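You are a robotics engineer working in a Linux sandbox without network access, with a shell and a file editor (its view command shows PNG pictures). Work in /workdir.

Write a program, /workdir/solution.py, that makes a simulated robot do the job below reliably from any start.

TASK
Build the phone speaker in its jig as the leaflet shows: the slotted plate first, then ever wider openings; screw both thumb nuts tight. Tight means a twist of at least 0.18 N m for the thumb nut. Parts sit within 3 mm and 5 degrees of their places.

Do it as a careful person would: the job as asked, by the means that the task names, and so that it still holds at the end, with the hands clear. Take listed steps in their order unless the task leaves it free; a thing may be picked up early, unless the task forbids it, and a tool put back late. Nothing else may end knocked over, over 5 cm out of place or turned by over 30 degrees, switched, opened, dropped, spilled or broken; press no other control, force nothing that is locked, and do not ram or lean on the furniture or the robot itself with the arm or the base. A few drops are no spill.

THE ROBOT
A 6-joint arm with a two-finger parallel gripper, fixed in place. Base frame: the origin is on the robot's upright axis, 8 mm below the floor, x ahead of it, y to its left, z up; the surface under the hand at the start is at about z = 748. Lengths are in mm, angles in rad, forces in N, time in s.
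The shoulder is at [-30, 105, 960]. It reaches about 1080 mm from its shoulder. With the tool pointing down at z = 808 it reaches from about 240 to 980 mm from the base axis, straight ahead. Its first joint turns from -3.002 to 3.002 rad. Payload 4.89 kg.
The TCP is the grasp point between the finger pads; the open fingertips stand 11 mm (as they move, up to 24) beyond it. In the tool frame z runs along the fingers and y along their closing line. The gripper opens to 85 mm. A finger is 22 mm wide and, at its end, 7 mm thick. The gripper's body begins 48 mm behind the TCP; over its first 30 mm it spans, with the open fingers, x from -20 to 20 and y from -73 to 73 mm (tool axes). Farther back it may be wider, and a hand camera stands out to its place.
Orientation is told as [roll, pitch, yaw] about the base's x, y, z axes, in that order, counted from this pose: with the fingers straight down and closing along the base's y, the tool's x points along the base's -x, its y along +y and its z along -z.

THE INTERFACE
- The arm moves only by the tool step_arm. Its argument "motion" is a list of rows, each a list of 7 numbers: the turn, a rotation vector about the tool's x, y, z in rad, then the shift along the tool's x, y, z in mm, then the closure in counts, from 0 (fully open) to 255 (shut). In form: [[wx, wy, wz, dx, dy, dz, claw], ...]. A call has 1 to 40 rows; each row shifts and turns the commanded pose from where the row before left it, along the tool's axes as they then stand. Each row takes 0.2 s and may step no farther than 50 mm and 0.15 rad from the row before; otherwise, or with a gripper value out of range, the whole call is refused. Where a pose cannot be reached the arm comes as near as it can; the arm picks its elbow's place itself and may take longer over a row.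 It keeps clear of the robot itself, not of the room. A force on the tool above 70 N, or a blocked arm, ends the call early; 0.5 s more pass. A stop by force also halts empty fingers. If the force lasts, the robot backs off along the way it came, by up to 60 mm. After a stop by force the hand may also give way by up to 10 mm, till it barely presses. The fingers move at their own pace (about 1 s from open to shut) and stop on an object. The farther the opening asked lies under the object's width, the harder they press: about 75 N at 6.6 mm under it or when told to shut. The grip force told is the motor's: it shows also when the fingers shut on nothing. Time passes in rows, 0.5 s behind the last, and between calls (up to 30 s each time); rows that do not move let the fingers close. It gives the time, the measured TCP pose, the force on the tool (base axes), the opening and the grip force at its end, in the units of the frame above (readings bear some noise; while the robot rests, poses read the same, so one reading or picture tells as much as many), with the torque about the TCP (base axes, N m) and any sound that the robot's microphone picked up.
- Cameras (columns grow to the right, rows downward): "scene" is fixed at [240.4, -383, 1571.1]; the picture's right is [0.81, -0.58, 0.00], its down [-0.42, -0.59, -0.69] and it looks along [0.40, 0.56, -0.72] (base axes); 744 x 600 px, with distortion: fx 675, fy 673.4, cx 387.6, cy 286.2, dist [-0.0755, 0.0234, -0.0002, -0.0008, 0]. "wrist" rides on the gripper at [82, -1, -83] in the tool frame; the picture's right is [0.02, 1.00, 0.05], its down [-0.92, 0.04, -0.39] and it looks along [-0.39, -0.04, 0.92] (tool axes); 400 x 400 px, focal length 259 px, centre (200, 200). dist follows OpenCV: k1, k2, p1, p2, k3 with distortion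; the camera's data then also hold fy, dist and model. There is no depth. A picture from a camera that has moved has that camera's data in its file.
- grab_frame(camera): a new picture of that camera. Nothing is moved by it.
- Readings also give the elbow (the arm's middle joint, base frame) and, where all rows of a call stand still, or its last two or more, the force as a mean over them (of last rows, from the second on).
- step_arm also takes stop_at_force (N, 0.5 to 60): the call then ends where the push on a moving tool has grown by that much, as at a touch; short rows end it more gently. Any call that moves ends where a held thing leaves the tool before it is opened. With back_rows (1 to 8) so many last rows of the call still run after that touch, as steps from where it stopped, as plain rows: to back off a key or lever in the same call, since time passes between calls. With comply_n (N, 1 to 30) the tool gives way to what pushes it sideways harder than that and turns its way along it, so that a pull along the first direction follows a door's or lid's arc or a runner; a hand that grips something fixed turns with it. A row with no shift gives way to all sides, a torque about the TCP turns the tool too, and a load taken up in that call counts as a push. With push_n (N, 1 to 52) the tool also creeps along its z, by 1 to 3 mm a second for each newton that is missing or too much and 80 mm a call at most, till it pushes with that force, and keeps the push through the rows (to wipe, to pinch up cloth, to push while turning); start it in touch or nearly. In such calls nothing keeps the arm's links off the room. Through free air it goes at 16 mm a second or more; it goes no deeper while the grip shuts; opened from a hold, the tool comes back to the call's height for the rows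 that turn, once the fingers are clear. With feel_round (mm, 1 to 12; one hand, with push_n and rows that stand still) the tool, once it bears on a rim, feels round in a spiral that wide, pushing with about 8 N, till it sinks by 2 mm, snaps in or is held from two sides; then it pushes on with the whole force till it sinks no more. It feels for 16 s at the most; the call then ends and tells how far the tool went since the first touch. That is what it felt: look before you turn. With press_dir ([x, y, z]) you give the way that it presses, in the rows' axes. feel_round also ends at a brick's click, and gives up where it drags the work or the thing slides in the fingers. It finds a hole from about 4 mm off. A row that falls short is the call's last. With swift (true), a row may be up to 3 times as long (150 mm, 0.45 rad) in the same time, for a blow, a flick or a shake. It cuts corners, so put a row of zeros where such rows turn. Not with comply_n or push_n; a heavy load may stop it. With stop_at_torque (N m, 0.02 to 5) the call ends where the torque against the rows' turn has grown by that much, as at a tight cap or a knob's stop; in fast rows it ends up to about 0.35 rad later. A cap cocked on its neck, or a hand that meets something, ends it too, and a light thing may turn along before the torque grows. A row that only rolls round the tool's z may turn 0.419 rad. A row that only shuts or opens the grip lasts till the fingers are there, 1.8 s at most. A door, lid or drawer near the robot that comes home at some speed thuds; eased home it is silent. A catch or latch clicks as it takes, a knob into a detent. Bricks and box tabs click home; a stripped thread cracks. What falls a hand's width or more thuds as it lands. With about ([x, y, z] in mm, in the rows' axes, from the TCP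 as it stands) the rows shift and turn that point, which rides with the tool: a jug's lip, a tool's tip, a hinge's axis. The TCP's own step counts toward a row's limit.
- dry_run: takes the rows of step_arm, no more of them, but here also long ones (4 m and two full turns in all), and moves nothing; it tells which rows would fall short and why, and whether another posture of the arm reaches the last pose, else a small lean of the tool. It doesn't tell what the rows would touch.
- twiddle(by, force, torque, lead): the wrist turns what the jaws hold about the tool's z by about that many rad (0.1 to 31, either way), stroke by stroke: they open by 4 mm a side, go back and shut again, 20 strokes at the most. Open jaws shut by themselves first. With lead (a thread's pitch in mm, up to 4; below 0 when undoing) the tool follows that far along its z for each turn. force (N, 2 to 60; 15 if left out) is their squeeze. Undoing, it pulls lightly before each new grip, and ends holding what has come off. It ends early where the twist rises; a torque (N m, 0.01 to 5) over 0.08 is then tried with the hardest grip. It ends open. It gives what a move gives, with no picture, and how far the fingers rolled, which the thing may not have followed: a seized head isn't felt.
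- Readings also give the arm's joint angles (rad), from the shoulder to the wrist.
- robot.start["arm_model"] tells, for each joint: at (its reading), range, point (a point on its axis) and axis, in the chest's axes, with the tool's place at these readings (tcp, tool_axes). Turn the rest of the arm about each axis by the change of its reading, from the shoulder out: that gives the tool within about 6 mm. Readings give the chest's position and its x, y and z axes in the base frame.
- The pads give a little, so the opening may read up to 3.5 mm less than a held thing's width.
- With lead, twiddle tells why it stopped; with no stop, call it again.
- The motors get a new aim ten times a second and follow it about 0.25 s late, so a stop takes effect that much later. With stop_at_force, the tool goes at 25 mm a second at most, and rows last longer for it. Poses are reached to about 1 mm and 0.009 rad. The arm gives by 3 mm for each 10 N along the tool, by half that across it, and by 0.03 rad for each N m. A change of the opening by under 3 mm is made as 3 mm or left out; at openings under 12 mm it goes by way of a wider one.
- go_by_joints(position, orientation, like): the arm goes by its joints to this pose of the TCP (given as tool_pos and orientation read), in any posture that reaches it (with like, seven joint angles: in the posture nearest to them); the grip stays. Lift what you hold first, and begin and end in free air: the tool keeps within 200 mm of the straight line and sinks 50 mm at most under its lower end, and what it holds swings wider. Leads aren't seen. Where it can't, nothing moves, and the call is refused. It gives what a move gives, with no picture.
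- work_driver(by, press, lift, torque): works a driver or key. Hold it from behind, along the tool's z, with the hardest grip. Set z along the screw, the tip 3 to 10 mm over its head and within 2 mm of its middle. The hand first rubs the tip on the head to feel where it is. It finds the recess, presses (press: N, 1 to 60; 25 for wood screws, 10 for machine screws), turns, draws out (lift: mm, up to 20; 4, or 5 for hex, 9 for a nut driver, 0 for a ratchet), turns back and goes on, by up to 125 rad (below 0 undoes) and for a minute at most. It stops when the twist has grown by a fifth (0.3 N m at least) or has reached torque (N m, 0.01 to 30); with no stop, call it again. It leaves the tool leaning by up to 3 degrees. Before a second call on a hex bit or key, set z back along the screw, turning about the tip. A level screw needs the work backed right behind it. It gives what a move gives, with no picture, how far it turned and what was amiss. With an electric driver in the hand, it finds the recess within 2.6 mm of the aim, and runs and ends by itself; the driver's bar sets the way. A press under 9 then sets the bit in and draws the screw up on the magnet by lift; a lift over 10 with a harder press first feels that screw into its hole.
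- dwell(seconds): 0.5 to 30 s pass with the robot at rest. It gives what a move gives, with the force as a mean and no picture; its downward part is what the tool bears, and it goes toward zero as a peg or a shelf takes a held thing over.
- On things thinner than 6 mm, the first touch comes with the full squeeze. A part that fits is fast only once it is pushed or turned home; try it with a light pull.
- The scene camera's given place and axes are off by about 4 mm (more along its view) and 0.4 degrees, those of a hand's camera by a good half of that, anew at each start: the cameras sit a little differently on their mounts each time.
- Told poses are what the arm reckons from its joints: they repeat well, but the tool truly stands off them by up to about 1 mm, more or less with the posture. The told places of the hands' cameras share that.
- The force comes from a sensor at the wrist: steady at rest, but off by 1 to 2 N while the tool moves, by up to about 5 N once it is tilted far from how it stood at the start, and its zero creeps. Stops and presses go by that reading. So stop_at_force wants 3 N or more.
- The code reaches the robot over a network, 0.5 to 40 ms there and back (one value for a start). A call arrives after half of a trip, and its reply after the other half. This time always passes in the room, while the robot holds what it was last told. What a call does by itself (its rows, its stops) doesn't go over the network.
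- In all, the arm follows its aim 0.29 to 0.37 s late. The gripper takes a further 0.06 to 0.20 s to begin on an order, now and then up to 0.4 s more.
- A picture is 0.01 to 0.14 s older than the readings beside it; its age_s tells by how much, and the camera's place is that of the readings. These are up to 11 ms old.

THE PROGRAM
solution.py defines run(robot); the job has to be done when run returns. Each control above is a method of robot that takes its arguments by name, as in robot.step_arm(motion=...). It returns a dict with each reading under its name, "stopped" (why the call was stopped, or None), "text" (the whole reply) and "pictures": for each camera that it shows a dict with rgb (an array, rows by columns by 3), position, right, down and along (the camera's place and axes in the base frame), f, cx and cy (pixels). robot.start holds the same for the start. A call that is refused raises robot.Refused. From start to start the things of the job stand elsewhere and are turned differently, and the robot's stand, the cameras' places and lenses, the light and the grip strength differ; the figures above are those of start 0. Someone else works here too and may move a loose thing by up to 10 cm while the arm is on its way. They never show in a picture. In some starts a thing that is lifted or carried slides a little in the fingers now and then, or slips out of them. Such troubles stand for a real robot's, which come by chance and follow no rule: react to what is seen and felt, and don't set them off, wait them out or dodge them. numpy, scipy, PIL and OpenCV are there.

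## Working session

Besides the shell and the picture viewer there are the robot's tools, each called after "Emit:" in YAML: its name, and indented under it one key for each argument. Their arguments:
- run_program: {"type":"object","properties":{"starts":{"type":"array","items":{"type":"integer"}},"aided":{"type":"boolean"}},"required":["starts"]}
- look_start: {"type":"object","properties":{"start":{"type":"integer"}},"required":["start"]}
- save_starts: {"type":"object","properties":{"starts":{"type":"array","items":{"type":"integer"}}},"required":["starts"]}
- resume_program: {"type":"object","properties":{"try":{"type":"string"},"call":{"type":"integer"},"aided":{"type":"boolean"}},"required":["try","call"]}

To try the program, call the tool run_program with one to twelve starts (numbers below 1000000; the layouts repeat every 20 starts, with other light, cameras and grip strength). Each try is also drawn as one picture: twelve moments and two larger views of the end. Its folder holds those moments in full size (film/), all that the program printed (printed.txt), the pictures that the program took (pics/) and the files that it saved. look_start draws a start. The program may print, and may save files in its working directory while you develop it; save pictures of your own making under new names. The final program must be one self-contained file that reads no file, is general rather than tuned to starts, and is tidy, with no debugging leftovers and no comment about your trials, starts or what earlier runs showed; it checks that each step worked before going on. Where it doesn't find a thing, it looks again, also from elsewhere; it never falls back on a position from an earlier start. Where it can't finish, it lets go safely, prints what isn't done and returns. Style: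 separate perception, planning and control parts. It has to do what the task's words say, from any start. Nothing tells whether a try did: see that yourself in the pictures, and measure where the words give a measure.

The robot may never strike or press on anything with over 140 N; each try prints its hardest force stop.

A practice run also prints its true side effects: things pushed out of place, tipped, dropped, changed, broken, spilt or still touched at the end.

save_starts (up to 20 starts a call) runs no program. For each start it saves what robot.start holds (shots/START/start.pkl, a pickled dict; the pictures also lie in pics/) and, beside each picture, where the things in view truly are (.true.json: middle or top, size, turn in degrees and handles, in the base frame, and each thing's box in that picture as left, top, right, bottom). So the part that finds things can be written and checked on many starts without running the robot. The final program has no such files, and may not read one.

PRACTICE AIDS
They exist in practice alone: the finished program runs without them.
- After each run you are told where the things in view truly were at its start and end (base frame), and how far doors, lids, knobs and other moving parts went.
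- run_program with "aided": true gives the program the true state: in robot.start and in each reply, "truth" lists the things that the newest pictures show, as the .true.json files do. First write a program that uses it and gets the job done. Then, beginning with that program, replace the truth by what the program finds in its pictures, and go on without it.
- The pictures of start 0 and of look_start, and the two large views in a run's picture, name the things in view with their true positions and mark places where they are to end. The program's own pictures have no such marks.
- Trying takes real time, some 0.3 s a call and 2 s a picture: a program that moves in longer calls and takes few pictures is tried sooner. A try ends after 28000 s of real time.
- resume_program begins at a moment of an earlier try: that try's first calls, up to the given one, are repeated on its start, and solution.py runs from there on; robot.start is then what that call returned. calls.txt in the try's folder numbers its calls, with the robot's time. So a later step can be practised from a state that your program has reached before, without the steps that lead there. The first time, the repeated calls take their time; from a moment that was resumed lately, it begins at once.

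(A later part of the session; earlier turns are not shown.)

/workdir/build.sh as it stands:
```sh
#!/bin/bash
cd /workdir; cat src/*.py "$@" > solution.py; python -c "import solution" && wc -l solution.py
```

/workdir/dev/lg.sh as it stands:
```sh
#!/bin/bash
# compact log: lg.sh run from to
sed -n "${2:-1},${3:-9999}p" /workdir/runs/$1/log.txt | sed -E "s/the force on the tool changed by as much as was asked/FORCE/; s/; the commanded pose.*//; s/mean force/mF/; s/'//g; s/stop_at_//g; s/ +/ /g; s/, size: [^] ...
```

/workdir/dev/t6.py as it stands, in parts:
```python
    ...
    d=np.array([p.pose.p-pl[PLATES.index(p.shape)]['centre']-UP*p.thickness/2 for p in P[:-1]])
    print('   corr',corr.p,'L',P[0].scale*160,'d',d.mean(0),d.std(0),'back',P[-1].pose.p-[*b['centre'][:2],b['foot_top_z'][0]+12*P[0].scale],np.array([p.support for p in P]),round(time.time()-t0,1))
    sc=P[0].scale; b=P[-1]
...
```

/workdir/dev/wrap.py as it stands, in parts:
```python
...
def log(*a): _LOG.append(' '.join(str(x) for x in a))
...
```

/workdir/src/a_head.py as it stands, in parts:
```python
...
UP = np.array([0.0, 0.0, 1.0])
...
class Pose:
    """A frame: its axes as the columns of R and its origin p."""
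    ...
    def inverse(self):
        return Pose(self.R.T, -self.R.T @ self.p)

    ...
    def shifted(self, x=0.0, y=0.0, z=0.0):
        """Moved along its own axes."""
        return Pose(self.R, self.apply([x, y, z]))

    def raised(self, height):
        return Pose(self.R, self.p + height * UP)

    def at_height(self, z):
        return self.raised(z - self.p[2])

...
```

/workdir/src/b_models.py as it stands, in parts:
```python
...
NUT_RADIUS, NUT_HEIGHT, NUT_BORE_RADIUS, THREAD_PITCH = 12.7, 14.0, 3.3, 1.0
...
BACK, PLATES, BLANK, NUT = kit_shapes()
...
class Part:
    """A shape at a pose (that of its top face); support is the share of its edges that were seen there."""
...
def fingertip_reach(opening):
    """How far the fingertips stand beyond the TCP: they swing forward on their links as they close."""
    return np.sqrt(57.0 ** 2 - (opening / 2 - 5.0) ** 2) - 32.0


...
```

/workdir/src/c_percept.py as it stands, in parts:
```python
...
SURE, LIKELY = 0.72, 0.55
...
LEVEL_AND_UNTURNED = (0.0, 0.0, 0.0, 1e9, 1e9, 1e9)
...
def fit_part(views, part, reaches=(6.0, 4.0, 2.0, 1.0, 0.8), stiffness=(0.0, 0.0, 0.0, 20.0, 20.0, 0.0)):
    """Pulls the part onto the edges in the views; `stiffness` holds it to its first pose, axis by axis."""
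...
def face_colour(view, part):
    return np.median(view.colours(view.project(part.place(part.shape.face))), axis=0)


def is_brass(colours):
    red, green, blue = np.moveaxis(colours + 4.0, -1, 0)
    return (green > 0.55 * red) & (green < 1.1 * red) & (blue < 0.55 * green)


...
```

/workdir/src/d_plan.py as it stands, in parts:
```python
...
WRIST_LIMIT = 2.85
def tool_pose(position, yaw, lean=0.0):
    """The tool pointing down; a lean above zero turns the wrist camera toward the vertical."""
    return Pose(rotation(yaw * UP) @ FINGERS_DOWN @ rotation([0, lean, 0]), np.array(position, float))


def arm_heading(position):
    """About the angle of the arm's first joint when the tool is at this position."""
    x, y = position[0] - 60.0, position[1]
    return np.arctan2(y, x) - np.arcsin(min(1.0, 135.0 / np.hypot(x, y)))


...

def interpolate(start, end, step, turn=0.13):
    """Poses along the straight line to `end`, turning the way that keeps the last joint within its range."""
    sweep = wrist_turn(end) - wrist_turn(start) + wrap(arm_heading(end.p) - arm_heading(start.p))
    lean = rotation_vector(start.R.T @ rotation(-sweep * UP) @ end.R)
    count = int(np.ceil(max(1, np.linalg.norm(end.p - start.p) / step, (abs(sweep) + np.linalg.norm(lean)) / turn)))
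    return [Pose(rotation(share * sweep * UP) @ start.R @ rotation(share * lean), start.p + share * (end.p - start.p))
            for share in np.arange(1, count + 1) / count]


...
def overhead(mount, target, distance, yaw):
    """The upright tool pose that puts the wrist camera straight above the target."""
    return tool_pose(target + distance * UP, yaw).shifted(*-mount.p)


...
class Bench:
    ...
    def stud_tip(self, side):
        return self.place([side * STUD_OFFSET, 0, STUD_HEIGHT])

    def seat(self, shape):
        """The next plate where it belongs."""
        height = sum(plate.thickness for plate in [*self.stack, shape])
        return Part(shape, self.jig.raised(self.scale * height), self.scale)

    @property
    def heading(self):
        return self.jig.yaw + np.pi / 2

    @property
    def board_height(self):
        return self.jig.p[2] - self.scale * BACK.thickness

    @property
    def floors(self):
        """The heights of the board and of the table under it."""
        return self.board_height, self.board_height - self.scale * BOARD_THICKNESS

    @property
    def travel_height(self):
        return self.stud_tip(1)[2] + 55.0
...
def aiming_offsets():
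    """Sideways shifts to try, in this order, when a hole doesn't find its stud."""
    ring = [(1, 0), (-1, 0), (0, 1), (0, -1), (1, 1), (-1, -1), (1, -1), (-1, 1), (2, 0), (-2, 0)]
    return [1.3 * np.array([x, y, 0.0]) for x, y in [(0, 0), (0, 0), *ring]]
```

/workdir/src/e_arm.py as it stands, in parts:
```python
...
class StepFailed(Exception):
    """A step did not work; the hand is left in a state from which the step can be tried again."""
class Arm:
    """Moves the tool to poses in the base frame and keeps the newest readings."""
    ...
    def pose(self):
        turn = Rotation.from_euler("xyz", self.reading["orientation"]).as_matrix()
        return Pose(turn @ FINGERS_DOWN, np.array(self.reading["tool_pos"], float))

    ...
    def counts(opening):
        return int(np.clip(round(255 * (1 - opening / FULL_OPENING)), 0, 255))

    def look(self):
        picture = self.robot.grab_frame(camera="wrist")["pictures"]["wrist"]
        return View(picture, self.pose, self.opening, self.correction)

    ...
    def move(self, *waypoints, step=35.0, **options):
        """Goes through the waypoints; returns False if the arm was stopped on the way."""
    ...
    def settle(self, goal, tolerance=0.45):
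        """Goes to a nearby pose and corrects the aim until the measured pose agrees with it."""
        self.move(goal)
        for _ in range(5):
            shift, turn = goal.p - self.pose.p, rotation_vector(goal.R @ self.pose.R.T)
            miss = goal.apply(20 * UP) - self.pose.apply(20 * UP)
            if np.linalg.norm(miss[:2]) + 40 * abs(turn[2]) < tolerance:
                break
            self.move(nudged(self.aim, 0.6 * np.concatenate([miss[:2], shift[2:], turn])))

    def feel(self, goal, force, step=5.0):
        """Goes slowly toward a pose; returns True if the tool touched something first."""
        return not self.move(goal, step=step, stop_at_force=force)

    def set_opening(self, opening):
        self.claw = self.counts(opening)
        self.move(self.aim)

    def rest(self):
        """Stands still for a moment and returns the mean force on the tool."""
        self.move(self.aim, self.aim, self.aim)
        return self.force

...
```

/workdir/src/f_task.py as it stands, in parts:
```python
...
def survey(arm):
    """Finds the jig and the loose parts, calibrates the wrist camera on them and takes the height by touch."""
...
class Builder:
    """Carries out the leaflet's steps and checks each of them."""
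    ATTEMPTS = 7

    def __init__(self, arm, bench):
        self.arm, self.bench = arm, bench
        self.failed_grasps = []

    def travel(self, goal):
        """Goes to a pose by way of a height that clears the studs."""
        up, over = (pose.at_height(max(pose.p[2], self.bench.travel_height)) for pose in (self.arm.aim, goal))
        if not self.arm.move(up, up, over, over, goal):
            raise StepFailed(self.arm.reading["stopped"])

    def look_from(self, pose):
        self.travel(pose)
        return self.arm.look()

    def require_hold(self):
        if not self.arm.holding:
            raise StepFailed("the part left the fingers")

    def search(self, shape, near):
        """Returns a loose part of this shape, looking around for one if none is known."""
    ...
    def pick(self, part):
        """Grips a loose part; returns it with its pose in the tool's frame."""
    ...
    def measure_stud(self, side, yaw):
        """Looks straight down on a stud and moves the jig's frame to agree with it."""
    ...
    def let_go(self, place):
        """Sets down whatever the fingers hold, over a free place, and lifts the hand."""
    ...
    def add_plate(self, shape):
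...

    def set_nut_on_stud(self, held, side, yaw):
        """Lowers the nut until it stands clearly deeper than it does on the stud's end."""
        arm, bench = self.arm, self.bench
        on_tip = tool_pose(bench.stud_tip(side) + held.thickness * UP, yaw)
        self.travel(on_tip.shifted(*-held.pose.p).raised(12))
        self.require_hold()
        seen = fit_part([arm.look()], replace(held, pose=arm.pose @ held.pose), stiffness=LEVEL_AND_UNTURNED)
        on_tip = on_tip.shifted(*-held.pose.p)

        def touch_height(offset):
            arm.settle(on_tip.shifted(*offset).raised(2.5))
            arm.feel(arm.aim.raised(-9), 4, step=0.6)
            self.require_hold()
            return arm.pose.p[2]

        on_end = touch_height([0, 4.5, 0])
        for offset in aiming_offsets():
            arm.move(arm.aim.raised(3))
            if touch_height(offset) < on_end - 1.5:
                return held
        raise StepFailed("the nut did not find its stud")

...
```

```bash
cd /workdir; grep -o " g[0-9.]*" runs/009_start10{0,1,3}/log.txt runs/009_start7/log.txt | awk -F'[: g]+' '{v=$NF; if(v>10){a[$1]=a[$1]" "int(v)}} END{for(k in a){n=split(a[k],x," "); s=""; for(i=1;i<=n;i+=12) s=s" "x[i]; print k,s}}'
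sed -i 's/on_end - 1.5/on_end - 0.9/' src/f_task.py
cat > dev/x2.py <<'E'
def run(robot):
    arm=Arm(robot); B=Builder(arm,survey(arm)); bench=B.bench; side=1
    yaw = arm_heading(bench.stud_tip(side)) + WRIST_LIMIT
    B.measure_stud(side, yaw)
    held = B.pick(B.search(NUT, bench.stud_tip(side)))
    B.set_nut_on_stud(held, side, yaw)
    def nutlog():
        v=arm.look(); n=fit_part([v],replace(held,pose=arm.pose@held.pose),stiffness=LEVEL_AND_UNTURNED)
        log('NUT',(arm.pose.inverse()@n.pose).p,[(t['centre'],t['yaw'],t['foot_top_z']) for t in robot.shots[-1][3] if t['centre'][2]>800 and ('nut' in t['name'] or 'back' in t['name'])])
    nutlog()
    for stroke in range(8):
        if stroke==0: r=robot.step_arm(motion=[[0,0,0.19,0,0,0,arm.claw]]*30,push_n=3,stop_at_torque=0.15)
        else: r=robot.step_arm(motion=[[0,0,0.19,0,0,0.19/6.283*.98,arm.claw]]*30,stop_at_torque=0.1)
        arm.reading=r; arm.aim=arm.pose
        nutlog()
        if r['stopped']: break
        arm.set_opening(35)
        arm.reading=robot.step_arm(motion=[[0,0,-0.38,0,0,0,arm.claw]]*15); arm.aim=arm.pose
        arm.set_opening(15)
    for i in range(25):
        r=robot.step_arm(motion=[[0,0,0.03,0,0,0,arm.claw]]*2)
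        if i%6==0: nutlog()
        if abs(r['torque'][2])>1.2: break
    arm.reading=r; arm.aim=arm.pose; nutlog(); arm.set_opening(35); arm.move(arm.aim.raised(50)); arm.look()
E
./build.sh dev/state_gen.py dev/x2.py dev/wrap.py
```

```text
runs/009_start103/lo  53 54 55 53 54 52
runs/009_start7/lo  83 64 64 80 64 64
runs/009_start100/lo  33 33 32 36 32 33
runs/009_start101/lo  54 48 48 54 47 54 48
1211 solution.py
```

Emit:
resume_program:
  try: "009_start100"
  call: 199
  aided: true

```text
start 100: the program ran to its end; ended at 441 s after 85 calls; force stops 0; side effects: none; picture: runs/011_start100/film.png
truly, at the start (base frame, mm): phone slot plate middle [744.0, 349.0, 780.0], turned -74.0 degrees; horn plate middle [846.0, -62.0, 777.0], turned -68.0 degrees; horn plate middle [554.0, 290.0, 776.0], turned 139.0 degrees; horn plate middle [637.0, -73.0, 778.0], turned -56.0 degrees; horn plate middle [740.0, -66.0, 778.0], turned -76.0 degrees; horn plate middle [655.0, 343.0, 778.0], turned -73.0 degrees; horn plate middle [812.0, 161.0, 778.0], turned -88.0 degrees; horn plate middle [712.0, 142.0, 778.0], turned -77.0 degrees; thumb nut middle [591.0, 446.0, 774.0], turned 56.0 degrees; thumb nut middle [714.0, -204.0, 774.0], turned 5.0 degrees
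truly, at the end (base frame, mm): phone slot plate middle [614.0, 120.0, 785.0], turned -77.0 degrees; horn plate middle [614.0, 120.0, 795.0], turned -77.0 degrees; horn plate middle [613.0, 119.0, 804.0], turned 103.0 degrees; horn plate middle [614.0, 120.0, 813.0], turned 103.0 degrees; horn plate middle [614.0, 120.0, 821.0], turned -77.0 degrees; horn plate middle [614.0, 119.0, 830.0], turned -77.0 degrees; horn plate middle [614.0, 119.0, 839.0], turned -77.0 degrees; horn plate middle [614.0, 119.0, 848.0], turned -77.0 degrees; thumb nut middle [591.0, 446.0, 774.0], turned 56.0 degrees; thumb nut middle [628.0, 56.0, 859.0], turned 8.0 degrees; speaker back middle [614.0, 120.0, 813.0], turned -77.0 degrees; grey project board middle [700.0, 139.0, 762.0], turned -77.0 degrees; speaker leaflet middle [955.0, 166.0, 881.0], turned -79.0 degrees
```

```bash
cd /workdir; dev/lg.sh 011_start100 27 200 230 | grep -v "step1 \|step15 p"
```

```text
 #12 shot 4 wrist
 #15 t306.4 step15 {force: 4} p[627.4,52.4,885.1] o[-0.002,0.0,2.71] F[-0.1,0.4,0.8] T[-0.03,0.01,0.01] w24.8 g33.5 stopped in row 9: FORCE
 #18 t310.4 step15 {force: 4} p[628.9,57.0,883.8] o[0.0,0.0,2.712] F[0.6,-0.2,-0.1] T[0.0,0.19,0.0] w24.8 g33.4 stopped in row 9: FORCE
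<< set_nut_on_stud <thumb nut [ 0.54 0. 12.75] rv[-0.2 -0.07] yaw -164.99 s0.81> 
 #19 shot 5 wrist
NUT [ 1.62 0.17 10.93] [([629.0, 56.0, 865.0], 145.0, [858.0, 872.0]), ([615.0, 120.0, 813.0], -77.0, [767.0, 860.0])]
 #20 t317.2 step30 {push_n: 3,torque: 0.15} p[628.9,57.0,882.7] o[0.0,-0.004,-2.99] F[-2.0,0.4,3.5] T[0.15,0.09,0.0] w24.8 g33.8 
 #21 shot 6 wrist
NUT [-0.03 0.2 12.78] [([629.0, 56.0, 864.0], 178.0, [857.0, 871.0]), ([615.0, 121.0, 813.0], -77.0, [767.0, 860.0])]
 #25 t332.6 step30 {torque: 0.1} p[629.0,57.2,881.9] o[0.003,-0.002,-2.989] F[-0.7,0.8,-0.3] T[-0.13,-0.09,0.0] w23.6 g54.2 
 #26 shot 7 wrist
NUT [-0.56 0.53 12.27] [([629.0, 56.0, 864.0], -149.0, [857.0, 871.0]), ([615.0, 120.0, 814.0], -77.0, [767.0, 861.0])]
 #30 t347.6 step30 {torque: 0.1} p[628.9,57.2,881.9] o[0.007,0.0,-2.993] F[-0.3,0.8,-0.3] T[-0.1,-0.06,-0.02] w24.8 g46.6 
 #31 shot 8 wrist
NUT [-0.42 0.45 12.37] [([629.0, 56.0, 863.0], -115.0, [856.0, 870.0]), ([615.0, 120.0, 814.0], -77.0, [767.0, 861.0])]
 #35 t363.1 step30 {torque: 0.1} p[628.7,57.3,881.8] o[0.007,0.0,-2.993] F[0.1,1.2,-0.2] T[-0.18,0.04,-0.02] w25.2 g49.3 
 #36 shot 9 wrist
NUT [-0.3 0.38 13.01] [([629.0, 56.0, 863.0], -82.0, [856.0, 870.0]), ([614.0, 120.0, 814.0], -77.0, [767.0, 861.0])]
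 #40 t378.2 step30 {torque: 0.1} p[629.3,56.9,881.4] o[0.004,-0.002,-3.0] F[-0.1,0.7,0.3] T[-0.07,0.03,-0.02] w24.8 g47.6 
 #41 shot 10 wrist
NUT [ 0.75 0.27 13.15] [([629.0, 56.0, 861.0], -49.0, [854.0, 868.0]), ([615.0, 120.0, 814.0], -77.0, [767.0, 860.0])]
 #45 t394.1 step30 {torque: 0.1} p[629.0,56.8,881.8] o[0.002,-0.002,-3.0] F[-0.3,0.4,-0.4] T[-0.02,-0.02,-0.01] w23.6 g56.5 
 #46 shot 11 wrist
NUT [ 0.03 0.41 15.96] [([629.0, 56.0, 860.0], -15.0, [853.0, 867.0]), ([615.0, 120.0, 814.0], -77.0, [767.0, 860.0])]
 #50 t410.8 step30 {torque: 0.1} p[629.2,56.5,881.3] o[-0.002,0.0,-2.878] F[0.3,-0.7,-0.6] T[0.12,-0.1,-0.1] w24.8 g52.0 stopped in row 30: the torque grew by the amount asked
 #51 shot 12 wrist
NUT [-0.15 0.22 16.46] [([629.0, 56.0, 859.0], 25.0, [852.0, 866.0]), ([615.0, 120.0, 813.0], -77.0, [767.0, 860.0])]
 #52 t411.9 step2 p[629.1,56.5,881.2] o[-0.002,-0.001,-2.934] F[0.4,-0.2,-0.3] T[0.04,0.13,0.07] w24.8 g51.6 
 #53 shot 13 wrist
NUT [-0.04 0.05 16.37] [([629.0, 56.0, 859.0], 22.0, [852.0, 866.0]), ([615.0, 120.0, 813.0], -77.0, [767.0, 860.0])]
 #54 t413.0 step2 p[629.1,56.5,881.2] o[-0.002,-0.002,-2.99] F[-0.2,0.2,0.2] T[-0.02,0.02,0.06] w24.8 g52.5 
 #55 t414.1 step2 p[629.0,56.5,881.2] o[-0.002,-0.002,-3.051] F[-0.7,-0.6,-0.5] T[0.09,-0.05,0.07] w24.8 g52.6 
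 #56 t415.2 step2 p[629.0,56.5,881.2] o[-0.002,-0.002,-3.108] F[-0.6,-0.7,0.3] T[0.09,-0.04,0.09] w24.8 g52.1 
 #57 t416.3 step2 p[628.9,56.6,881.2] o[-0.002,-0.002,3.112] F[0.3,0.0,0.0] T[-0.01,0.1,0.1] w24.8 g52.5 
 #58 t417.4 step2 p[628.7,56.4,881.1] o[-0.004,0.0,3.086] F[0.3,2.3,-0.1] T[0.05,-0.04,0.07] w24.8 g52.1 
 #59 t418.5 step2 p[628.7,54.7,881.2] o[-0.016,0.0,3.076] F[0.1,5.6,0.4] T[0.21,-0.06,0.06] w24.8 g52.2 
 #60 shot 14 wrist
NUT [-1.48 0.81 16.33] [([628.0, 55.0, 859.0], 6.0, [852.0, 866.0]), ([614.0, 119.0, 815.0], -77.0, [767.0, 862.0])]
 #61 t419.6 step2 p[628.3,52.9,881.2] o[-0.033,-0.002,3.068] F[0.1,7.9,-0.2] T[0.41,0.01,0.04] w24.8 g51.9 
 #62 t420.8 step2 p[628.4,51.5,881.5] o[-0.046,-0.005,3.062] F[1.0,9.4,-0.5] T[0.51,-0.03,0.02] w24.8 g52.7 
 #63 t421.9 step2 p[627.8,49.8,881.6] o[-0.058,-0.005,3.056] F[0.8,11.5,-0.5] T[0.92,-0.03,0.02] w24.8 g52.7 
 #64 t422.9 step2 p[627.4,47.8,882.1] o[-0.074,-0.006,3.051] F[1.5,12.5,2.4] T[0.96,0.21,0.04] w24.8 g52.4 
 #65 t424.1 step2 p[626.9,45.3,882.6] o[-0.078,-0.005,3.042] F[0.6,12.6,2.4] T[1.19,0.1,-0.03] w24.8 g52.1 
 #66 t425.1 step2 p[626.3,43.6,882.9] o[-0.085,-0.003,3.035] F[-0.3,12.9,2.4] T[1.17,0.07,0.0] w25.2 g52.5 
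 #67 shot 15 wrist
NUT [ 0.94 2.35 12.25] [([627.0, 45.0, 860.0], 5.0, [852.0, 869.0]), ([613.0, 114.0, 823.0], -77.0, [767.0, 879.0])]
 #68 t426.3 step2 p[626.1,40.9,883.1] o[-0.096,-0.007,3.026] F[1.1,13.8,3.8] T[1.1,-0.04,0.03] w25.2 g52.5 
 #69 t427.4 step2 p[625.3,38.7,883.4] o[-0.106,-0.005,3.019] F[1.1,13.5,5.7] T[1.23,0.13,0.02] w25.2 g52.5 
 #70 t428.5 step2 p[624.7,36.3,883.7] o[-0.108,-0.005,3.012] F[1.1,14.2,4.7] T[1.13,0.08,-0.01] w25.2 g52.8 
 #71 t429.6 step2 p[624.6,33.7,883.9] o[-0.113,-0.014,3.005] F[1.0,13.7,4.3] T[1.16,-0.01,-0.03] w25.2 g52.6 
 #72 t430.7 step2 p[623.5,31.3,884.0] o[-0.124,-0.011,2.998] F[1.8,13.0,7.2] T[1.26,0.1,0.0] w25.2 g52.4 
 #73 t431.8 step2 p[623.3,28.9,884.0] o[-0.129,-0.016,2.992] F[0.0,13.1,7.5] T[1.22,0.12,0.02] w25.2 g52.6 
 #74 shot 16 wrist
NUT [ 0.54 0. 12.75] [([624.0, 32.0, 860.0], 5.0, [850.0, 871.0]), ([612.0, 106.0, 834.0], -77.0, [766.0, 901.0])]
 #75 t432.9 step2 p[622.5,26.1,883.9] o[-0.14,-0.016,2.984] F[0.1,12.7,6.8] T[1.2,0.11,0.03] w25.2 g52.9 
 #76 t434.0 step2 p[622.1,23.5,883.8] o[-0.141,-0.02,2.976] F[-0.7,12.4,8.0] T[1.15,0.08,0.03] w25.2 g52.4 
 #77 t435.1 step2 p[621.2,21.0,883.8] o[-0.148,-0.017,2.969] F[1.6,11.1,7.4] T[1.25,0.19,0.05] w25.2 g52.2 
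 #78 t436.2 step2 p[621.0,18.6,883.5] o[-0.152,-0.025,2.963] F[0.8,11.8,7.2] T[1.15,0.12,0.04] w25.2 g52.7 
 #79 t437.3 step2 p[619.6,16.7,883.2] o[-0.159,-0.023,2.955] F[-0.2,11.5,5.5] T[1.2,-0.05,0.03] w25.2 g52.2 
 #80 t438.8 step2 p[619.2,10.0,883.4] o[-0.127,-0.019,2.941] F[0.2,1.6,1.3] T[0.0,0.0,-0.05] w14.8 g0.9 stopped in row 2: the held thing left the tool
 #81 shot 17 wrist
NUT [ 0.54 0. 12.75] [([620.0, 10.0, 854.0], 1.0, [840.0, 868.0]), ([614.0, 89.0, 849.0], -80.0, [766.0, 932.0])]
 #82 shot 18 wrist
NUT [-4.91 1.02 20.24] [([620.0, 10.0, 854.0], 1.0, [840.0, 868.0]), ([614.0, 89.0, 849.0], -80.0, [766.0, 932.0])]
 #84 t441.2 step2 p[618.7,9.8,933.4] o[-0.128,-0.019,2.941] F[-0.7,0.1,-0.4] T[0.01,-0.07,-0.04] w34.8 g0.2 
 #85 shot 19 wrist
real 639.611825466156
```

```bash
cd /workdir; python - <<'E'
s=open('src/e_arm.py').read()
a=s.index("    def rest(self)")
s=s[:a]+'''    def roll(self, angle, step=0.35, **options):
        """Turns the tool clockwise about its own axis; returns False if it was stopped on the way."""
        count = int(np.ceil(angle / step))
        self.reading = self.robot.step_arm(motion=[[0, 0, angle / count, 0, 0, 0, self.claw]] * count, **options)
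        self.aim = self.pose
        return not self.reading["stopped"]


'''
s=s.replace('''    @property
    def force(self):
        return np.array(self.reading["force"], float)
''','''    @property
    def twist(self):
        return float(self.reading["torque"][2])

    @property
    def room_to_roll(self):
        return WRIST_LIMIT - float(self.reading["joint angles"][-1])
''')
s=s.replace("+ 40 * abs(turn[2]) < tolerance:","+ 40 * abs(turn[2]) < tolerance and abs(shift[2]) < 1.0:")
open('src/e_arm.py','w').write(s)

s=open('src/f_task.py').read()
a=s.index("    def set_nut_on_stud")
s=s[:a]+'''    def start_thread(self, held, side):
        """Lowers the nut until it stands deeper than it does on the stud's end, and gives it its first turn."""
        arm, bench = self.arm, self.bench
        on_end = tool_pose(bench.stud_tip(side) + held.thickness * UP, bench.stroke_yaw(side)).shifted(*-held.pose.p)
        self.travel(on_end.raised(12))

        def touch_height(offset):
            self.require_hold()
            arm.settle(on_end.shifted(*offset).raised(2.5), 0.6)
            touched = arm.feel(arm.aim.raised(-9), 4, step=0.6)
            self.require_hold()
            if not touched:
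                raise StepFailed("the nut missed the stud")
            return arm.pose.p[2]

        on_end = on_end.at_height(touch_height([0, 4.5, 0]))
        for offset in aiming_offsets():
            arm.move(arm.aim.at_height(on_end.p[2] + 2.5))
            if touch_height(offset) < on_end.p[2] - 0.8:
                arm.roll(arm.room_to_roll, step=0.2, push_n=4, stop_at_torque=0.15)
                if arm.pose.p[2] < on_end.p[2] - 1.5:
                    arm.set_opening(arm.opening + 10.0)
                    return
        raise StepFailed("the nut did not find its stud")

    def nut_is_on(self, side):
        """Checks by eye for a nut on this stud, and moves the jig's frame to agree with it."""
        bench, tip = self.bench, self.bench.stud_tip(side)
        view = self.look_from(overhead(self.arm.mount, tip, 140.0, bench.stroke_yaw(side)))
        nut = fit_part([view], Part(NUT, Pose(p=tip + 10 * UP), bench.scale), (4.0, 2.0, 1.0, 0.8), LEVEL_AND_UNTURNED)
        shift = (nut.pose.p - tip) * [1, 1, 0]
        if nut.support < LIKELY or np.linalg.norm(shift) > 4.0 or not is_brass(face_colour(view, nut)):
            return False
        bench.jig = Pose(bench.jig.R, bench.jig.p + shift)
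        return True

    def tighten(self, side):
        """Runs the nut down stroke by stroke, then turns on in small steps until the twist is reached."""
        arm, bench = self.arm, self.bench
        width = 2 * NUT_RADIUS * bench.scale
        top = bench.stud_tip(side) + bench.scale * (NUT_HEIGHT - 2.6) * UP
        seated = bench.seat(NUT).pose.p[2]
        for _ in range(12):
            grip = tool_pose(top + (fingertip_reach(width) - 10.0 * bench.scale) * UP, bench.stroke_yaw(side))
            arm.claw = arm.counts(width + 10.0)
            if np.linalg.norm(arm.aim.p - grip.p) > 10:
                self.travel(grip.raised(18))
                arm.feel(grip, 5)
            arm.settle(grip, 0.9)
            idle = arm.twist
            arm.set_opening(width - 9.0)
            self.require_hold()
            room = arm.room_to_roll
            arm.roll(room, push_n=4, stop_at_torque=0.12)
            while arm.holding and arm.room_to_roll > 0.1 and arm.twist - idle < self.TWIST:
                arm.roll(0.1, step=0.05)
            tight = arm.twist - idle >= self.TWIST
            top[2] = max(seated, top[2] - bench.scale * THREAD_PITCH * (room - arm.room_to_roll) / (2 * np.pi))
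            arm.set_opening(width + 10.0)
            if tight and top[2] < seated + 1.5:
                return
            if tight:
                raise StepFailed("the nut binds before it is down")
        raise StepFailed("the nut turns without getting tight")

    def add_nut(self, side):
        near = self.bench.stud_tip(side)
        for _ in range(self.ATTEMPTS):
            if self.nut_is_on(side):
                with suppress(StepFailed):
                    return self.tighten(side)
                continue
            self.measure_stud(side, self.bench.stroke_yaw(side))
            part = self.search(NUT, near)
            try:
                held = self.pick(part)
            except StepFailed:
                near = part.pose.p
                continue
            origin = self.arm.pose
            try:
                self.start_thread(held, side)
            except StepFailed:
                self.let_go(origin)
            near = self.arm.pose.p
        raise StepFailed("a thumb nut could not be screwed on")


def run(robot):
    arm = Arm(robot)
    builder = Builder(arm, survey(arm))
    for shape in PLATES[len(builder.bench.stack):]:
        builder.add_plate(shape)
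    for side in (1, -1):
        builder.add_nut(side)
    builder.travel(arm.aim.raised(150))
    return builder
'''
s=s.replace("    ATTEMPTS = 7\n","    ATTEMPTS = 7\n    TWIST = 0.26\n")
open('src/f_task.py','w').write(s)
s=open('src/d_plan.py').read()
s=s.replace('''    @property
    def heading(self)''','''    def stroke_yaw(self, side):
        """The tool's yaw over this stud that leaves the wrist the longest clockwise turn."""
        return arm_heading(self.stud_tip(side)) + WRIST_LIMIT

    @property
    def heading(self)''').replace('"""The next plate where it belongs."""','"""The next part at the height where it belongs."""')
s=s.replace('''def interpolate(start, end, step, turn=0.13):''','''def interpolate(start, end, step):''').replace('''    count = int(np.ceil(max(1,''','''    turn = 0.13
    count = int(np.ceil(max(1,''')
open('src/d_plan.py','w').write(s)
E
cat > dev/x3.py <<'E'
_run0=run
def run(robot):
    B=_run0(robot); arm=B.arm; bench=B.bench; side=-1
    width = 2 * NUT_RADIUS * bench.scale
    top=bench.stud_tip(side); top[2]=bench.seat(NUT).pose.p[2]
    grip = tool_pose(top + (fingertip_reach(width) - 10.0 * bench.scale) * UP, bench.heading+0.5)
    B.travel(grip.raised(18)); arm.settle(grip,.9); arm.set_opening(0); log('RAMP')
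    for i in range(22):
        arm.roll(0.1,step=0.05)
        if arm.twist>1.2 or arm.room_to_roll<0.2: break
    arm.set_opening(36); arm.move(arm.aim.raised(100))
E
./build.sh dev/x3.py dev/wrap.py
```

```text
1261 solution.py
```

Emit:
run_program:
  starts: [102,104,105,106,108,109,110,111]

```text
start 102: the program ran to its end; ended at 312 s after 188 calls; force stops 0; side effects: none; picture: runs/012_start102/film.png
truly, at the start (base frame, mm): phone slot plate middle [824.0, -111.0, 762.0], turned -93.0 degrees; horn plate middle [749.0, 83.0, 761.0], turned 61.0 degrees; horn plate middle [836.0, 74.0, 761.0], turned 71.0 degrees; horn plate middle [584.0, -305.0, 761.0], turned 87.0 degrees; horn plate middle [792.0, -338.0, 761.0], turned -101.0 degrees; horn plate middle [645.0, 100.0, 761.0], turned -105.0 degrees; horn plate middle [707.0, -312.0, 761.0], turned 89.0 degrees; horn plate middle [728.0, -118.0, 761.0], turned -98.0 degrees; thumb nut middle [726.0, 195.0, 756.0], turned -66.0 degrees; thumb nut middle [652.0, -424.0, 756.0], turned -26.0 degrees
truly, at the end (base frame, mm): phone slot plate middle [629.0, -104.0, 767.0], turned -98.0 degrees; horn plate middle [629.0, -104.0, 777.0], turned 82.0 degrees; horn plate middle [629.0, -105.0, 786.0], turned 82.0 degrees; horn plate middle [629.0, -105.0, 795.0], turned 82.0 degrees; horn plate middle [645.0, 100.0, 761.0], turned -105.0 degrees; horn plate middle [728.0, -118.0, 761.0], turned -98.0 degrees; thumb nut middle [726.0, 195.0, 756.0], turned -66.0 degrees; red tape gun middle [693.0, 552.0, 759.0], turned 38.0 degrees
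, line 1072, in add_plate
    part = self.search(shape, near)
  File "solution.py", line 1242, in g
    try: r = f(*a, **k)
             ~^^^^^^^^^
  File "solution.py", line 936, in search
    raise StepFailed(f"the {shape.name} was not found")
<run_path>.StepFailed: the horn plate 4 was not found

start 104: the program ran to its end; ended at 709 s after 426 calls; force stops 0; side effects: none; picture: runs/012_start104/film.png
truly, at the start (base frame, mm): phone slot plate middle [499.0, 763.0, 768.0], turned -31.0 degrees; horn plate middle [753.0, 449.0, 766.0], turned 116.0 degrees; horn plate middle [656.0, 378.0, 766.0], turned -45.0 degrees; horn plate middle [376.0, 635.0, 766.0], turned -42.0 degrees; horn plate middle [611.0, 316.0, 766.0], turned 136.0 degrees; horn plate middle [618.0, 583.0, 766.0], turned 126.0 degrees; horn plate middle [446.0, 686.0, 766.0], turned 144.0 degrees; horn plate middle [555.0, 542.0, 766.0], turned -53.0 degrees; thumb nut middle [313.0, 751.0, 762.0], turned -175.0 degrees; thumb nut middle [698.0, 239.0, 762.0], turned -56.0 degrees
truly, at the end (base frame, mm): phone slot plate middle [474.0, 483.0, 773.0], turned -54.0 degrees; horn plate middle [474.0, 482.0, 783.0], turned 126.0 degrees; horn plate middle [474.0, 482.0, 792.0], turned -54.0 degrees; horn plate middle [475.0, 482.0, 801.0], turned -54.0 degrees; horn plate middle [474.0, 483.0, 810.0], turned 126.0 degrees; horn plate middle [474.0, 483.0, 819.0], turned 126.0 degrees; horn plate middle [473.0, 482.0, 828.0], turned 126.0 degrees; horn plate middle [474.0, 482.0, 836.0], turned -54.0 degrees; thumb nut middle [435.0, 536.0, 848.0], turned -151.0 degrees; thumb nut middle [513.0, 429.0, 848.0], turned 168.0 degrees; speaker back middle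 [474.0, 482.0, 802.0], turned -54.0 degrees; grey project board middle [546.0, 535.0, 749.0], turned -53.0 degrees; speaker leaflet middle [740.0, 711.0, 868.0], turned -53.0 degrees

start 105: the program ran to its end; ended at 795 s after 462 calls; force stops 0; side effects: none; picture: runs/012_start105/film.png
truly, at the start (base frame, mm): phone slot plate middle [763.0, 136.0, 773.0], turned 152.0 degrees; horn plate middle [846.0, 184.0, 772.0], turned 137.0 degrees; horn plate middle [472.0, 416.0, 772.0], turned -56.0 degrees; horn plate middle [735.0, 359.0, 772.0], turned -56.0 degrees; horn plate middle [557.0, 480.0, 772.0], turned -69.0 degrees; horn plate middle [682.0, 66.0, 770.0], turned 144.0 degrees; horn plate middle [636.0, 515.0, 772.0], turned 102.0 degrees; horn plate middle [665.0, 311.0, 772.0], turned -56.0 degrees; thumb nut middle [456.0, 522.0, 768.0], turned -69.0 degrees; thumb nut middle [777.0, 22.0, 768.0], turned 111.0 degrees; speaker back middle [585.0, 256.0, 806.0], turned -56.0 degrees; grey project board middle [655.0, 304.0, 756.0], turned -56.0 degrees
truly, at the end (base frame, mm): phone slot plate middle [585.0, 256.0, 778.0], turned -56.0 degrees; horn plate middle [585.0, 256.0, 788.0], turned -56.0 degrees; horn plate middle [585.0, 256.0, 796.0], turned -56.0 degrees; horn plate middle [585.0, 256.0, 805.0], turned -56.0 degrees; horn plate middle [584.0, 257.0, 813.0], turned -56.0 degrees; horn plate middle [585.0, 256.0, 822.0], turned -56.0 degrees; horn plate middle [584.0, 257.0, 830.0], turned 124.0 degrees; horn plate middle [585.0, 256.0, 839.0], turned -56.0 degrees; thumb nut middle [549.0, 309.0, 850.0], turned -68.0 degrees; thumb nut middle [620.0, 203.0, 850.0], turned 92.0 degrees;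 speaker back middle [584.0, 256.0, 806.0], turned -56.0 degrees; grey project board middle [655.0, 304.0, 756.0], turned -56.0 degrees; speaker leaflet middle [889.0, 411.0, 875.0], turned -55.0 degrees

start 106: the program ran to its end; ended at 923 s after 544 calls; force stops 0; side effects: none; picture: runs/012_start106/film.png
truly, at the start (base frame, mm): phone slot plate middle [664.0, 194.0, 765.0], turned 72.0 degrees; horn plate middle [554.0, 224.0, 763.0], turned -95.0 degrees; horn plate middle [716.0, -213.0, 763.0], turned -113.0 degrees; horn plate middle [512.0, -197.0, 763.0], turned -87.0 degrees; horn plate middle [733.0, -34.0, 763.0], turned 98.0 degrees; horn plate middle [749.0, 192.0, 763.0], turned -96.0 degrees; horn plate middle [642.0, -10.0, 763.0], turned 87.0 degrees; horn plate middle [609.0, -189.0, 763.0], turned -102.0 degrees; thumb nut middle [593.0, 332.0, 759.0], turned -86.0 degrees; thumb nut middle [544.0, -329.0, 759.0], turned -162.0 degrees; speaker back middle [541.0, 11.0, 798.0], turned -96.0 degrees; grey project board middle [629.0, 2.0, 746.0], turned -96.0 degrees; speaker leaflet middle [883.0, -51.0, 865.0], turned -97.0 degrees
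truly, at the end (base frame, mm): phone slot plate middle [540.0, 11.0, 769.0], turned -96.0 degrees; horn plate middle [540.0, 11.0, 779.0], turned -96.0 degrees; horn plate middle [540.0, 10.0, 788.0], turned -96.0 degrees; horn plate middle [540.0, 11.0, 797.0], turned 84.0 degrees; horn plate middle [540.0, 11.0, 806.0], turned 84.0 degrees; horn plate middle [540.0, 11.0, 815.0], turned -96.0 degrees; horn plate middle [540.0, 11.0, 823.0], turned 84.0 degrees; horn plate middle [540.0, 11.0, 832.0], turned -96.0 degrees; thumb nut middle [546.0, 77.0, 844.0], turned -132.0 degrees; thumb nut middle [533.0, -55.0, 844.0], turned -174.0 degrees; speaker back middle [540.0, 11.0, 798.0], turned -96.0 degrees; grey project board middle [629.0, 1.0, 746.0], turned -96.0 degrees; speaker leaflet middle [883.0, -51.0, 865.0], turned -97.0 degrees

start 108: the program ran to its end; ended at 720 s after 410 calls; force stops 0; side effects: none; picture: runs/012_start108/film.png
truly, at the start (base frame, mm): phone slot plate middle [648.0, -85.0, 781.0], turned -73.0 degrees; horn plate middle [830.0, 115.0, 780.0], turned -97.0 degrees; horn plate middle [827.0, 314.0, 780.0], turned -100.0 degrees; horn plate middle [762.0, -114.0, 780.0], turned -94.0 degrees; horn plate middle [861.0, -78.0, 780.0], turned -98.0 degrees; horn plate middle [621.0, 301.0, 780.0], turned -57.0 degrees; horn plate middle [717.0, 307.0, 780.0], turned 111.0 degrees; horn plate middle [747.0, 98.0, 780.0], turned -86.0 degrees; thumb nut middle [692.0, 417.0, 775.0], turned -65.0 degrees; thumb nut middle [698.0, -212.0, 775.0], turned -105.0 degrees; speaker back middle [648.0, 91.0, 815.0], turned -86.0 degrees; grey project board middle [736.0, 97.0, 763.0], turned -86.0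 degrees
truly, at the end (base frame, mm): phone slot plate middle [648.0, 91.0, 786.0], turned -87.0 degrees; horn plate middle [648.0, 91.0, 796.0], turned -86.0 degrees; horn plate middle [648.0, 91.0, 805.0], turned -87.0 degrees; horn plate middle [648.0, 91.0, 814.0], turned -87.0 degrees; horn plate middle [648.0, 91.0, 822.0], turned -87.0 degrees; horn plate middle [648.0, 91.0, 831.0], turned -87.0 degrees; horn plate middle [648.0, 91.0, 840.0], turned 93.0 degrees; horn plate middle [648.0, 91.0, 849.0], turned -86.0 degrees; thumb nut middle [644.0, 156.0, 860.0], turned 31.0 degrees; thumb nut middle [651.0, 26.0, 860.0], turned 90.0 degrees; speaker back middle [648.0, 91.0, 815.0], turned -87.0 degrees; grey project board middle [736.0, 97.0, 763.0], turned -86.0 degrees; speaker leaflet middle [980.0, 112.0, 882.0], turned -86.0 degrees

start 109: the program ran to its end; ended at 639 s after 368 calls; force stops 0; side effects: none; picture: runs/012_start109/film.png
truly, at the start (base frame, mm): phone slot plate middle [611.0, -5.0, 764.0], turned -79.0 degrees; horn plate middle [708.0, 22.0, 763.0], turned -61.0 degrees; horn plate middle [508.0, 388.0, 763.0], turned -91.0 degrees; horn plate middle [703.0, 419.0, 763.0], turned 78.0 degrees; horn plate middle [589.0, 408.0, 763.0], turned -87.0 degrees; horn plate middle [795.0, 64.0, 763.0], turned -73.0 degrees; horn plate middle [754.0, 247.0, 763.0], turned 84.0 degrees; horn plate middle [652.0, 226.0, 763.0], turned 93.0 degrees; thumb nut middle [521.0, 526.0, 759.0], turned -128.0 degrees; thumb nut middle [700.0, -75.0, 759.0], turned -102.0 degrees
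truly, at the end (base frame, mm): phone slot plate middle [569.0, 195.0, 769.0], turned -76.0 degrees; horn plate middle [569.0, 195.0, 779.0], turned -76.0 degrees; horn plate middle [569.0, 195.0, 787.0], turned -76.0 degrees; horn plate middle [569.0, 195.0, 795.0], turned 104.0 degrees; horn plate middle [569.0, 195.0, 804.0], turned -76.0 degrees; horn plate middle [569.0, 195.0, 812.0], turned -76.0 degrees; horn plate middle [569.0, 195.0, 820.0], turned 104.0 degrees; horn plate middle [569.0, 195.0, 829.0], turned 103.0 degrees; thumb nut middle [554.0, 256.0, 839.0], turned -95.0 degrees; thumb nut middle [584.0, 134.0, 839.0], turned 6.0 degrees; speaker back middle [569.0, 195.0, 796.0], turned -76.0 degrees; grey project board middle [651.0, 215.0, 747.0], turned -76.0 degrees; speaker leaflet middle [901.0, 296.0, 866.0], turned -77.0 degrees

start 110: the program ran to its end; ended at 663 s after 387 calls; force stops 0; side effects: none; picture: runs/012_start110/film.png
truly, at the start (base frame, mm): phone slot plate middle [801.0, -135.0, 770.0], turned 119.0 degrees; horn plate middle [699.0, -178.0, 769.0], turned 100.0 degrees; horn plate middle [661.0, 33.0, 769.0], turned 84.0 degrees; horn plate middle [538.0, 224.0, 769.0], turned 90.0 degrees; horn plate middle [592.0, -192.0, 769.0], turned 73.0 degrees; horn plate middle [724.0, 256.0, 769.0], turned 103.0 degrees; horn plate middle [618.0, 214.0, 768.0], turned -98.0 degrees; horn plate middle [747.0, 47.0, 769.0], turned -91.0 degrees; thumb nut middle [530.0, 336.0, 764.0], turned 110.0 degrees; thumb nut middle [664.0, -305.0, 764.0], turned 89.0 degrees; speaker back middle [564.0, 24.0, 805.0], turned -79.0 degrees
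truly, at the end (base frame, mm): phone slot plate middle [563.0, 23.0, 775.0], turned -79.0 degrees; horn plate middle [564.0, 24.0, 786.0], turned 101.0 degrees; horn plate middle [564.0, 23.0, 795.0], turned 101.0 degrees; horn plate middle [563.0, 24.0, 804.0], turned 101.0 degrees; horn plate middle [563.0, 23.0, 813.0], turned 101.0 degrees; horn plate middle [564.0, 24.0, 822.0], turned 101.0 degrees; horn plate middle [564.0, 23.0, 831.0], turned -79.0 degrees; horn plate middle [563.0, 24.0, 840.0], turned -79.0 degrees; thumb nut middle [551.0, 90.0, 851.0], turned -149.0 degrees; thumb nut middle [576.0, -42.0, 851.0], turned -104.0 degrees; speaker back middle [564.0, 24.0, 805.0], turned -79.0 degrees; grey project board middle [652.0, 41.0, 752.0], turned -79.0 degrees; speaker leaflet middle [913.0, 75.0, 871.0], turned -80.0 degrees

start 111: the program ran to its end; ended at 869 s after 568 calls; force stops 0; side effects: none; picture: runs/012_start111/film.png
truly, at the start (base frame, mm): phone slot plate middle [644.0, 266.0, 768.0], turned -87.0 degrees; horn plate middle [658.0, -127.0, 767.0], turned -98.0 degrees; horn plate middle [661.0, 77.0, 767.0], turned -73.0 degrees; horn plate middle [570.0, -93.0, 767.0], turned -101.0 degrees; horn plate middle [744.0, 81.0, 767.0], turned 93.0 degrees; horn plate middle [734.0, 271.0, 767.0], turned -87.0 degrees; horn plate middle [750.0, -119.0, 767.0], turned 75.0 degrees; horn plate middle [564.0, 256.0, 767.0], turned -81.0 degrees; thumb nut middle [580.0, 379.0, 763.0], turned -125.0 degrees; thumb nut middle [614.0, -232.0, 763.0], turned 48.0 degrees; speaker back middle [567.0, 72.0, 800.0], turned -87.0 degrees; grey project board middle [650.0, 76.0, 751.0], turned -87.0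 degrees; speaker leaflet middle [906.0, 71.0, 871.0], turned -87.0 degrees
truly, at the end (base frame, mm): phone slot plate middle [551.0, 64.0, 780.0], turned -77.0 degrees; horn plate middle [551.0, 65.0, 790.0], turned -77.0 degrees; horn plate middle [551.0, 64.0, 798.0], turned -77.0 degrees; horn plate middle [551.0, 65.0, 807.0], turned -77.0 degrees; horn plate middle [551.0, 65.0, 815.0], turned 103.0 degrees; horn plate middle [551.0, 65.0, 823.0], turned -77.0 degrees; horn plate middle [551.0, 64.0, 831.0], turned 103.0 degrees; horn plate middle [551.0, 64.0, 840.0], turned -77.0 degrees; thumb nut middle [565.0, 4.0, 850.0], turned -38.0 degrees; thumb nut middle [627.0, -261.0, 763.0], turned -22.0 degrees; speaker back middle [551.0, 65.0, 807.0], turned -77.0 degrees; grey project board middle [650.0, 76.0, 751.0], turned -87.0 degrees; speaker leaflet middle [906.0, 71.0, 871.0], turned -87.0 degrees
   builder.add_nut(side)
    ~~~~~~~~~~~~~~~^^^^^^
  File "solution.py", line 1242, in g
    try: r = f(*a, **k)
             ~^^^^^^^^^
  File "solution.py", line 1174, in add_nut
    raise StepFailed("a thumb nut could not be screwed on")
<run_path>.StepFailed: a thumb nut could not be screwed on
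```

```bash
cd /workdir; cat > dev/sum.py <<'E'
import sys,re,glob
for d in sys.argv[1:]:
    L=open(d+'/log.txt').read().splitlines(); out=[]; cur=None; n='0'; ref=None; shot=0
    print('==',d[5:],L[-1][:9],end=' ')
    for i,l in enumerate(L):
        m=re.match(r'  #(\d+)',l)
        if m: n=m.group(1)
        if ' shot ' in l: shot=l.split()[2]
        z=re.search(r' p\[[^]]*,([\d.]+)\]',l); T=re.search(r' T\[[^]]*,([-\d.]+)\]',l)
        if l.startswith('>> add_'): out.append('|'+l[7:].replace('plate','').replace('horn ','').replace(' ','').replace('slotted','0').replace('[','').replace(']',''))
        if l.startswith('>> '): cur=l.split()[1]
        if l.startswith('RAMP'): break
        if l.startswith('<< find_stud'):
            v=[abs(float(x)) for x in re.findall(r'-?\d+\.\d*',l.split('moved')[-1])]
            if not v or max(v)>2: out.append('stud'+str(v[:2]))
        if l.startswith('<< pick') or l.startswith('<< look_at_held'):
            v=[float(x) for x in re.findall(r'-?\d+\.\d*',l[l.index('['):])]
            if not l.startswith('<< pick') and (max(abs(a-b) for a,b in zip(v[:3],ref))>2 or abs(v[4])>2 or v[-1]<.7): out.append('h(%.1f %.1f %.1f p%.1f s%.2f)#%s'%(v[0]-ref[0],v[1]-ref[1],v[2]-ref[2],v[4],v[-1],n))
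            ref=v
        if "'stop_at_force': 6" in l and 'left the' not in l:
            if 'stopped' in l: out.append('PECK')
        elif cur=='start_thread' and ("'stop_at_force': 4" in l or 'push_n' in l) and 'left the' not in l:
            if 'z0' not in globals() or z0 is None: z0=float(z.group(1))
            else: out.append(('r' if 'push_n' in l else '')+'%.1f'%(float(z.group(1))-z0))
        elif 'push_n' in l: out.append('~'+('T' if 'torque grew' in l else 'STOP' if 'stopped' in l else ''))
        elif 'stopped' in l and '#' in l and cur: out.append('stop#'+n+(' LEFT' if 'left the tool' in l else '')+(' LIMIT' if 'limit' in l else ''))
        if l.startswith('>> start_thread'): z0=None
        if l.startswith('<< tighten'): out.append('T='+re.search(r' T\[[^]]*,([-\d.]+)\]',L[i-2]).group(1))
        if l.startswith('!!') and not L[i-1].startswith('!!'): out.append('\n     '+l.replace('FAILED ','')+f' #{n} s{shot} l{i}')
        if l.startswith('<< is_seated False'): out.append('NOT-SEATED')
        if 'sound' in l or 'heard' in l: out.append('SOUND:'+[x for x in l.split('|') if 'sound' in x or 'heard' in x][0][-40:])
    print(' '.join(out).replace('~ ','~'))
E
python dev/sum.py runs/012_*; for d in runs/012_*; do sed -n '/RAMP/,$p' $d/log.txt | grep -o 'T\[[^]]*\]' | sed 's/.*,//; s/\]//' | tr '\n' ' '; echo; done
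```

```text
== 012_start102 real 336. |0 |1 
     !! refit the horn plate 1 is no longer where it was #46 s15 l84 |2 |3 |4 stop#139 
     !! pick something is in the fingers' way #139 s38 l260 stop#150 
     !! pick something is in the fingers' way #150 s43 l284 stop#165 
     !! pick the fingers did not close on the horn plate 4 #168 s50 l315 
     !! search the horn plate 4 was not found #188 s60 l340
== 012_start104 real 1226 |0 |1 |2 |3 |4 |5 PECK PECK PECK PECK PECK |6 |7 |nut1 -2.0 r-2.9 ~~~~~~T T=0.32 |nut-1 
     !! refit the thumb nut is no longer where it was #325 s69 l562 stop#336 
     !! pick something is in the fingers' way #336 s74 l592 -2.0 r-3.0 ~~~~~~T T=0.29
== 012_start105 real 1538 |0 |1 |2 |3 |4 |5 |6 |7 |nut1 -1.0 r-2.4 ~~~~~~~T ~T T=0.46 |nut-1 
     !! refit the thumb nut is no longer where it was #330 s64 l557 -0.8 r-1.8 ~~~~~~~T ~T T=0.52
== 012_start106 real 1804 |0 |1 |2 |3 NOT-SEATED |4 |5 |6 |7 |nut1 -1.1 r-2.2 ~~~~~~~T ~T T=0.84 |nut-1 stop#339 
     !! pick something is in the fingers' way #339 s71 l588 -0.8 -0.7 -0.5 0.5 -0.6 0.2 -0.7 0.2 -0.6 0.3 -0.8 0.2 
     !! start_thread the nut did not find its stud #406 s76 l675 stop#408 -0.9 r-1.8 ~~~~~~~T ~T T=0.93
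== 012_start108 real 1510 |0 |1 |2 |3 |4 stop#122 LEFT 
     !! lower_onto_studs stopped in row 9: the held thing left the tool; the commanded pose is now the measured one #122 s34 l235 NOT-SEATED |5 |6 |7 |nut1 -0.7 -0.7 -0.4 -0.8 r-1.8 ~~~~~~~T T=0.23 |nut-1 -0.9 r-1.9 ~~~~~~~T T=0.27
== 012_start109 real 1341 |0 |1 |2 |3 |4 |5 |6 |7 |nut1 -1.4 r-2.2 ~~~~~~T T=0.29 |nut-1 stop#280 -1.5 r-2.4 ~~~~~~T T=0.27
== 012_start110 real 1354 |0 |1 |2 |3 |4 |5 |6 |7 |nut1 -1.8 r-2.8 ~~~~~~T T=0.27 |nut-1 -1.9 r-2.9 ~~~~~~T T=0.34
== 012_start111 real 1821 |0 |1 PECK |2 |3 |4 |5 |6 |7 |nut1 stop#233 LEFT SOUND:0.07,-0.04,0.01] w17.3 g0.1 heard: thud  
     !! start_thread stopped in row 8: the held thing left the tool; the commanded pose is now the measured one #233 s60 l442 stop#247 LEFT SOUND:[-0.03,0.02,0.0] w16.9 g0.1 heard: thud  
     !! start_thread stopped in row 11: the held thing left the tool; the commanded pose is now the measured one #247 s64 l475 -2.2 r-3.2 ~~~~~T T=0.3 |nut-1 1.8 2.0 1.9 2.2 2.4 2.3 2.6 2.5 2.1 2.2 2.4 2.6 
     !! start_thread the nut did not find its stud #386 s76 l665 stop#388 stud[0.2, 5.0] stud[1.4, 2.3] 
     !! refit the thumb nut is no longer where it was #408 s85 l716 
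     !! refit the thumb nut is no longer where it was #418 s90 l744 0.0 -0.2 -0.1 0.1 0.0 -0.1 -0.1 0.2 0.0 -0.1 -0.3 0.0 
     !! start_thread the nut did not find its stud #480 s95 l827 stop#482 0.0 0.0 0.0 0.1 0.1 -0.2 0.0 -0.1 -0.1 -0.1 0.0 -0.2 
     !! start_thread the nut did not find its stud #544 s100 l913 stop#546 
     !! refit the thumb nut is no longer where it was #558 s105 l946 
     !! refit the thumb nut is no longer where it was #568 s110 l974

0.33 0.41 0.43 0.43 0.62 0.58 0.56 0.67 0.91 0.91 0.89 0.86 0.91 1.21 0.02 0.0 
0.06 -0.06 0.2 0.7 0.53 0.42 0.3 0.16 0.04 -0.08 0.26 0.69 0.52 0.39 0.27 0.15 0.01 -0.07 0.38 0.6 0.51 0.34 0.0 -0.01 
1.04 0.91 0.76 0.6 0.44 0.27 0.12 0.86 1.03 0.9 0.74 0.58 0.43 0.24 0.25 0.93 1.02 0.89 0.71 0.57 0.39 0.18 0.01 0.0 
0.3 0.36 0.4 0.48 0.52 0.6 0.69 0.55 0.33 0.09 -0.16 0.47 0.75 0.81 0.88 0.92 0.97 1.07 1.14 1.19 1.25 -0.03 -0.04 
0.35 0.42 0.38 0.41 0.54 0.36 0.17 0.17 0.61 0.65 0.69 0.73 0.77 0.83 0.91 1.05 1.05 1.05 1.12 1.16 1.18 1.02 -0.01 -0.02 
0.39 0.34 0.51 0.49 0.55 0.56 0.5 0.42 0.33 0.21 0.1 -0.07 0.44 0.66 0.52 0.46 0.36 0.25 0.14 -0.01 0.21 0.7 0.01 0.0 
```

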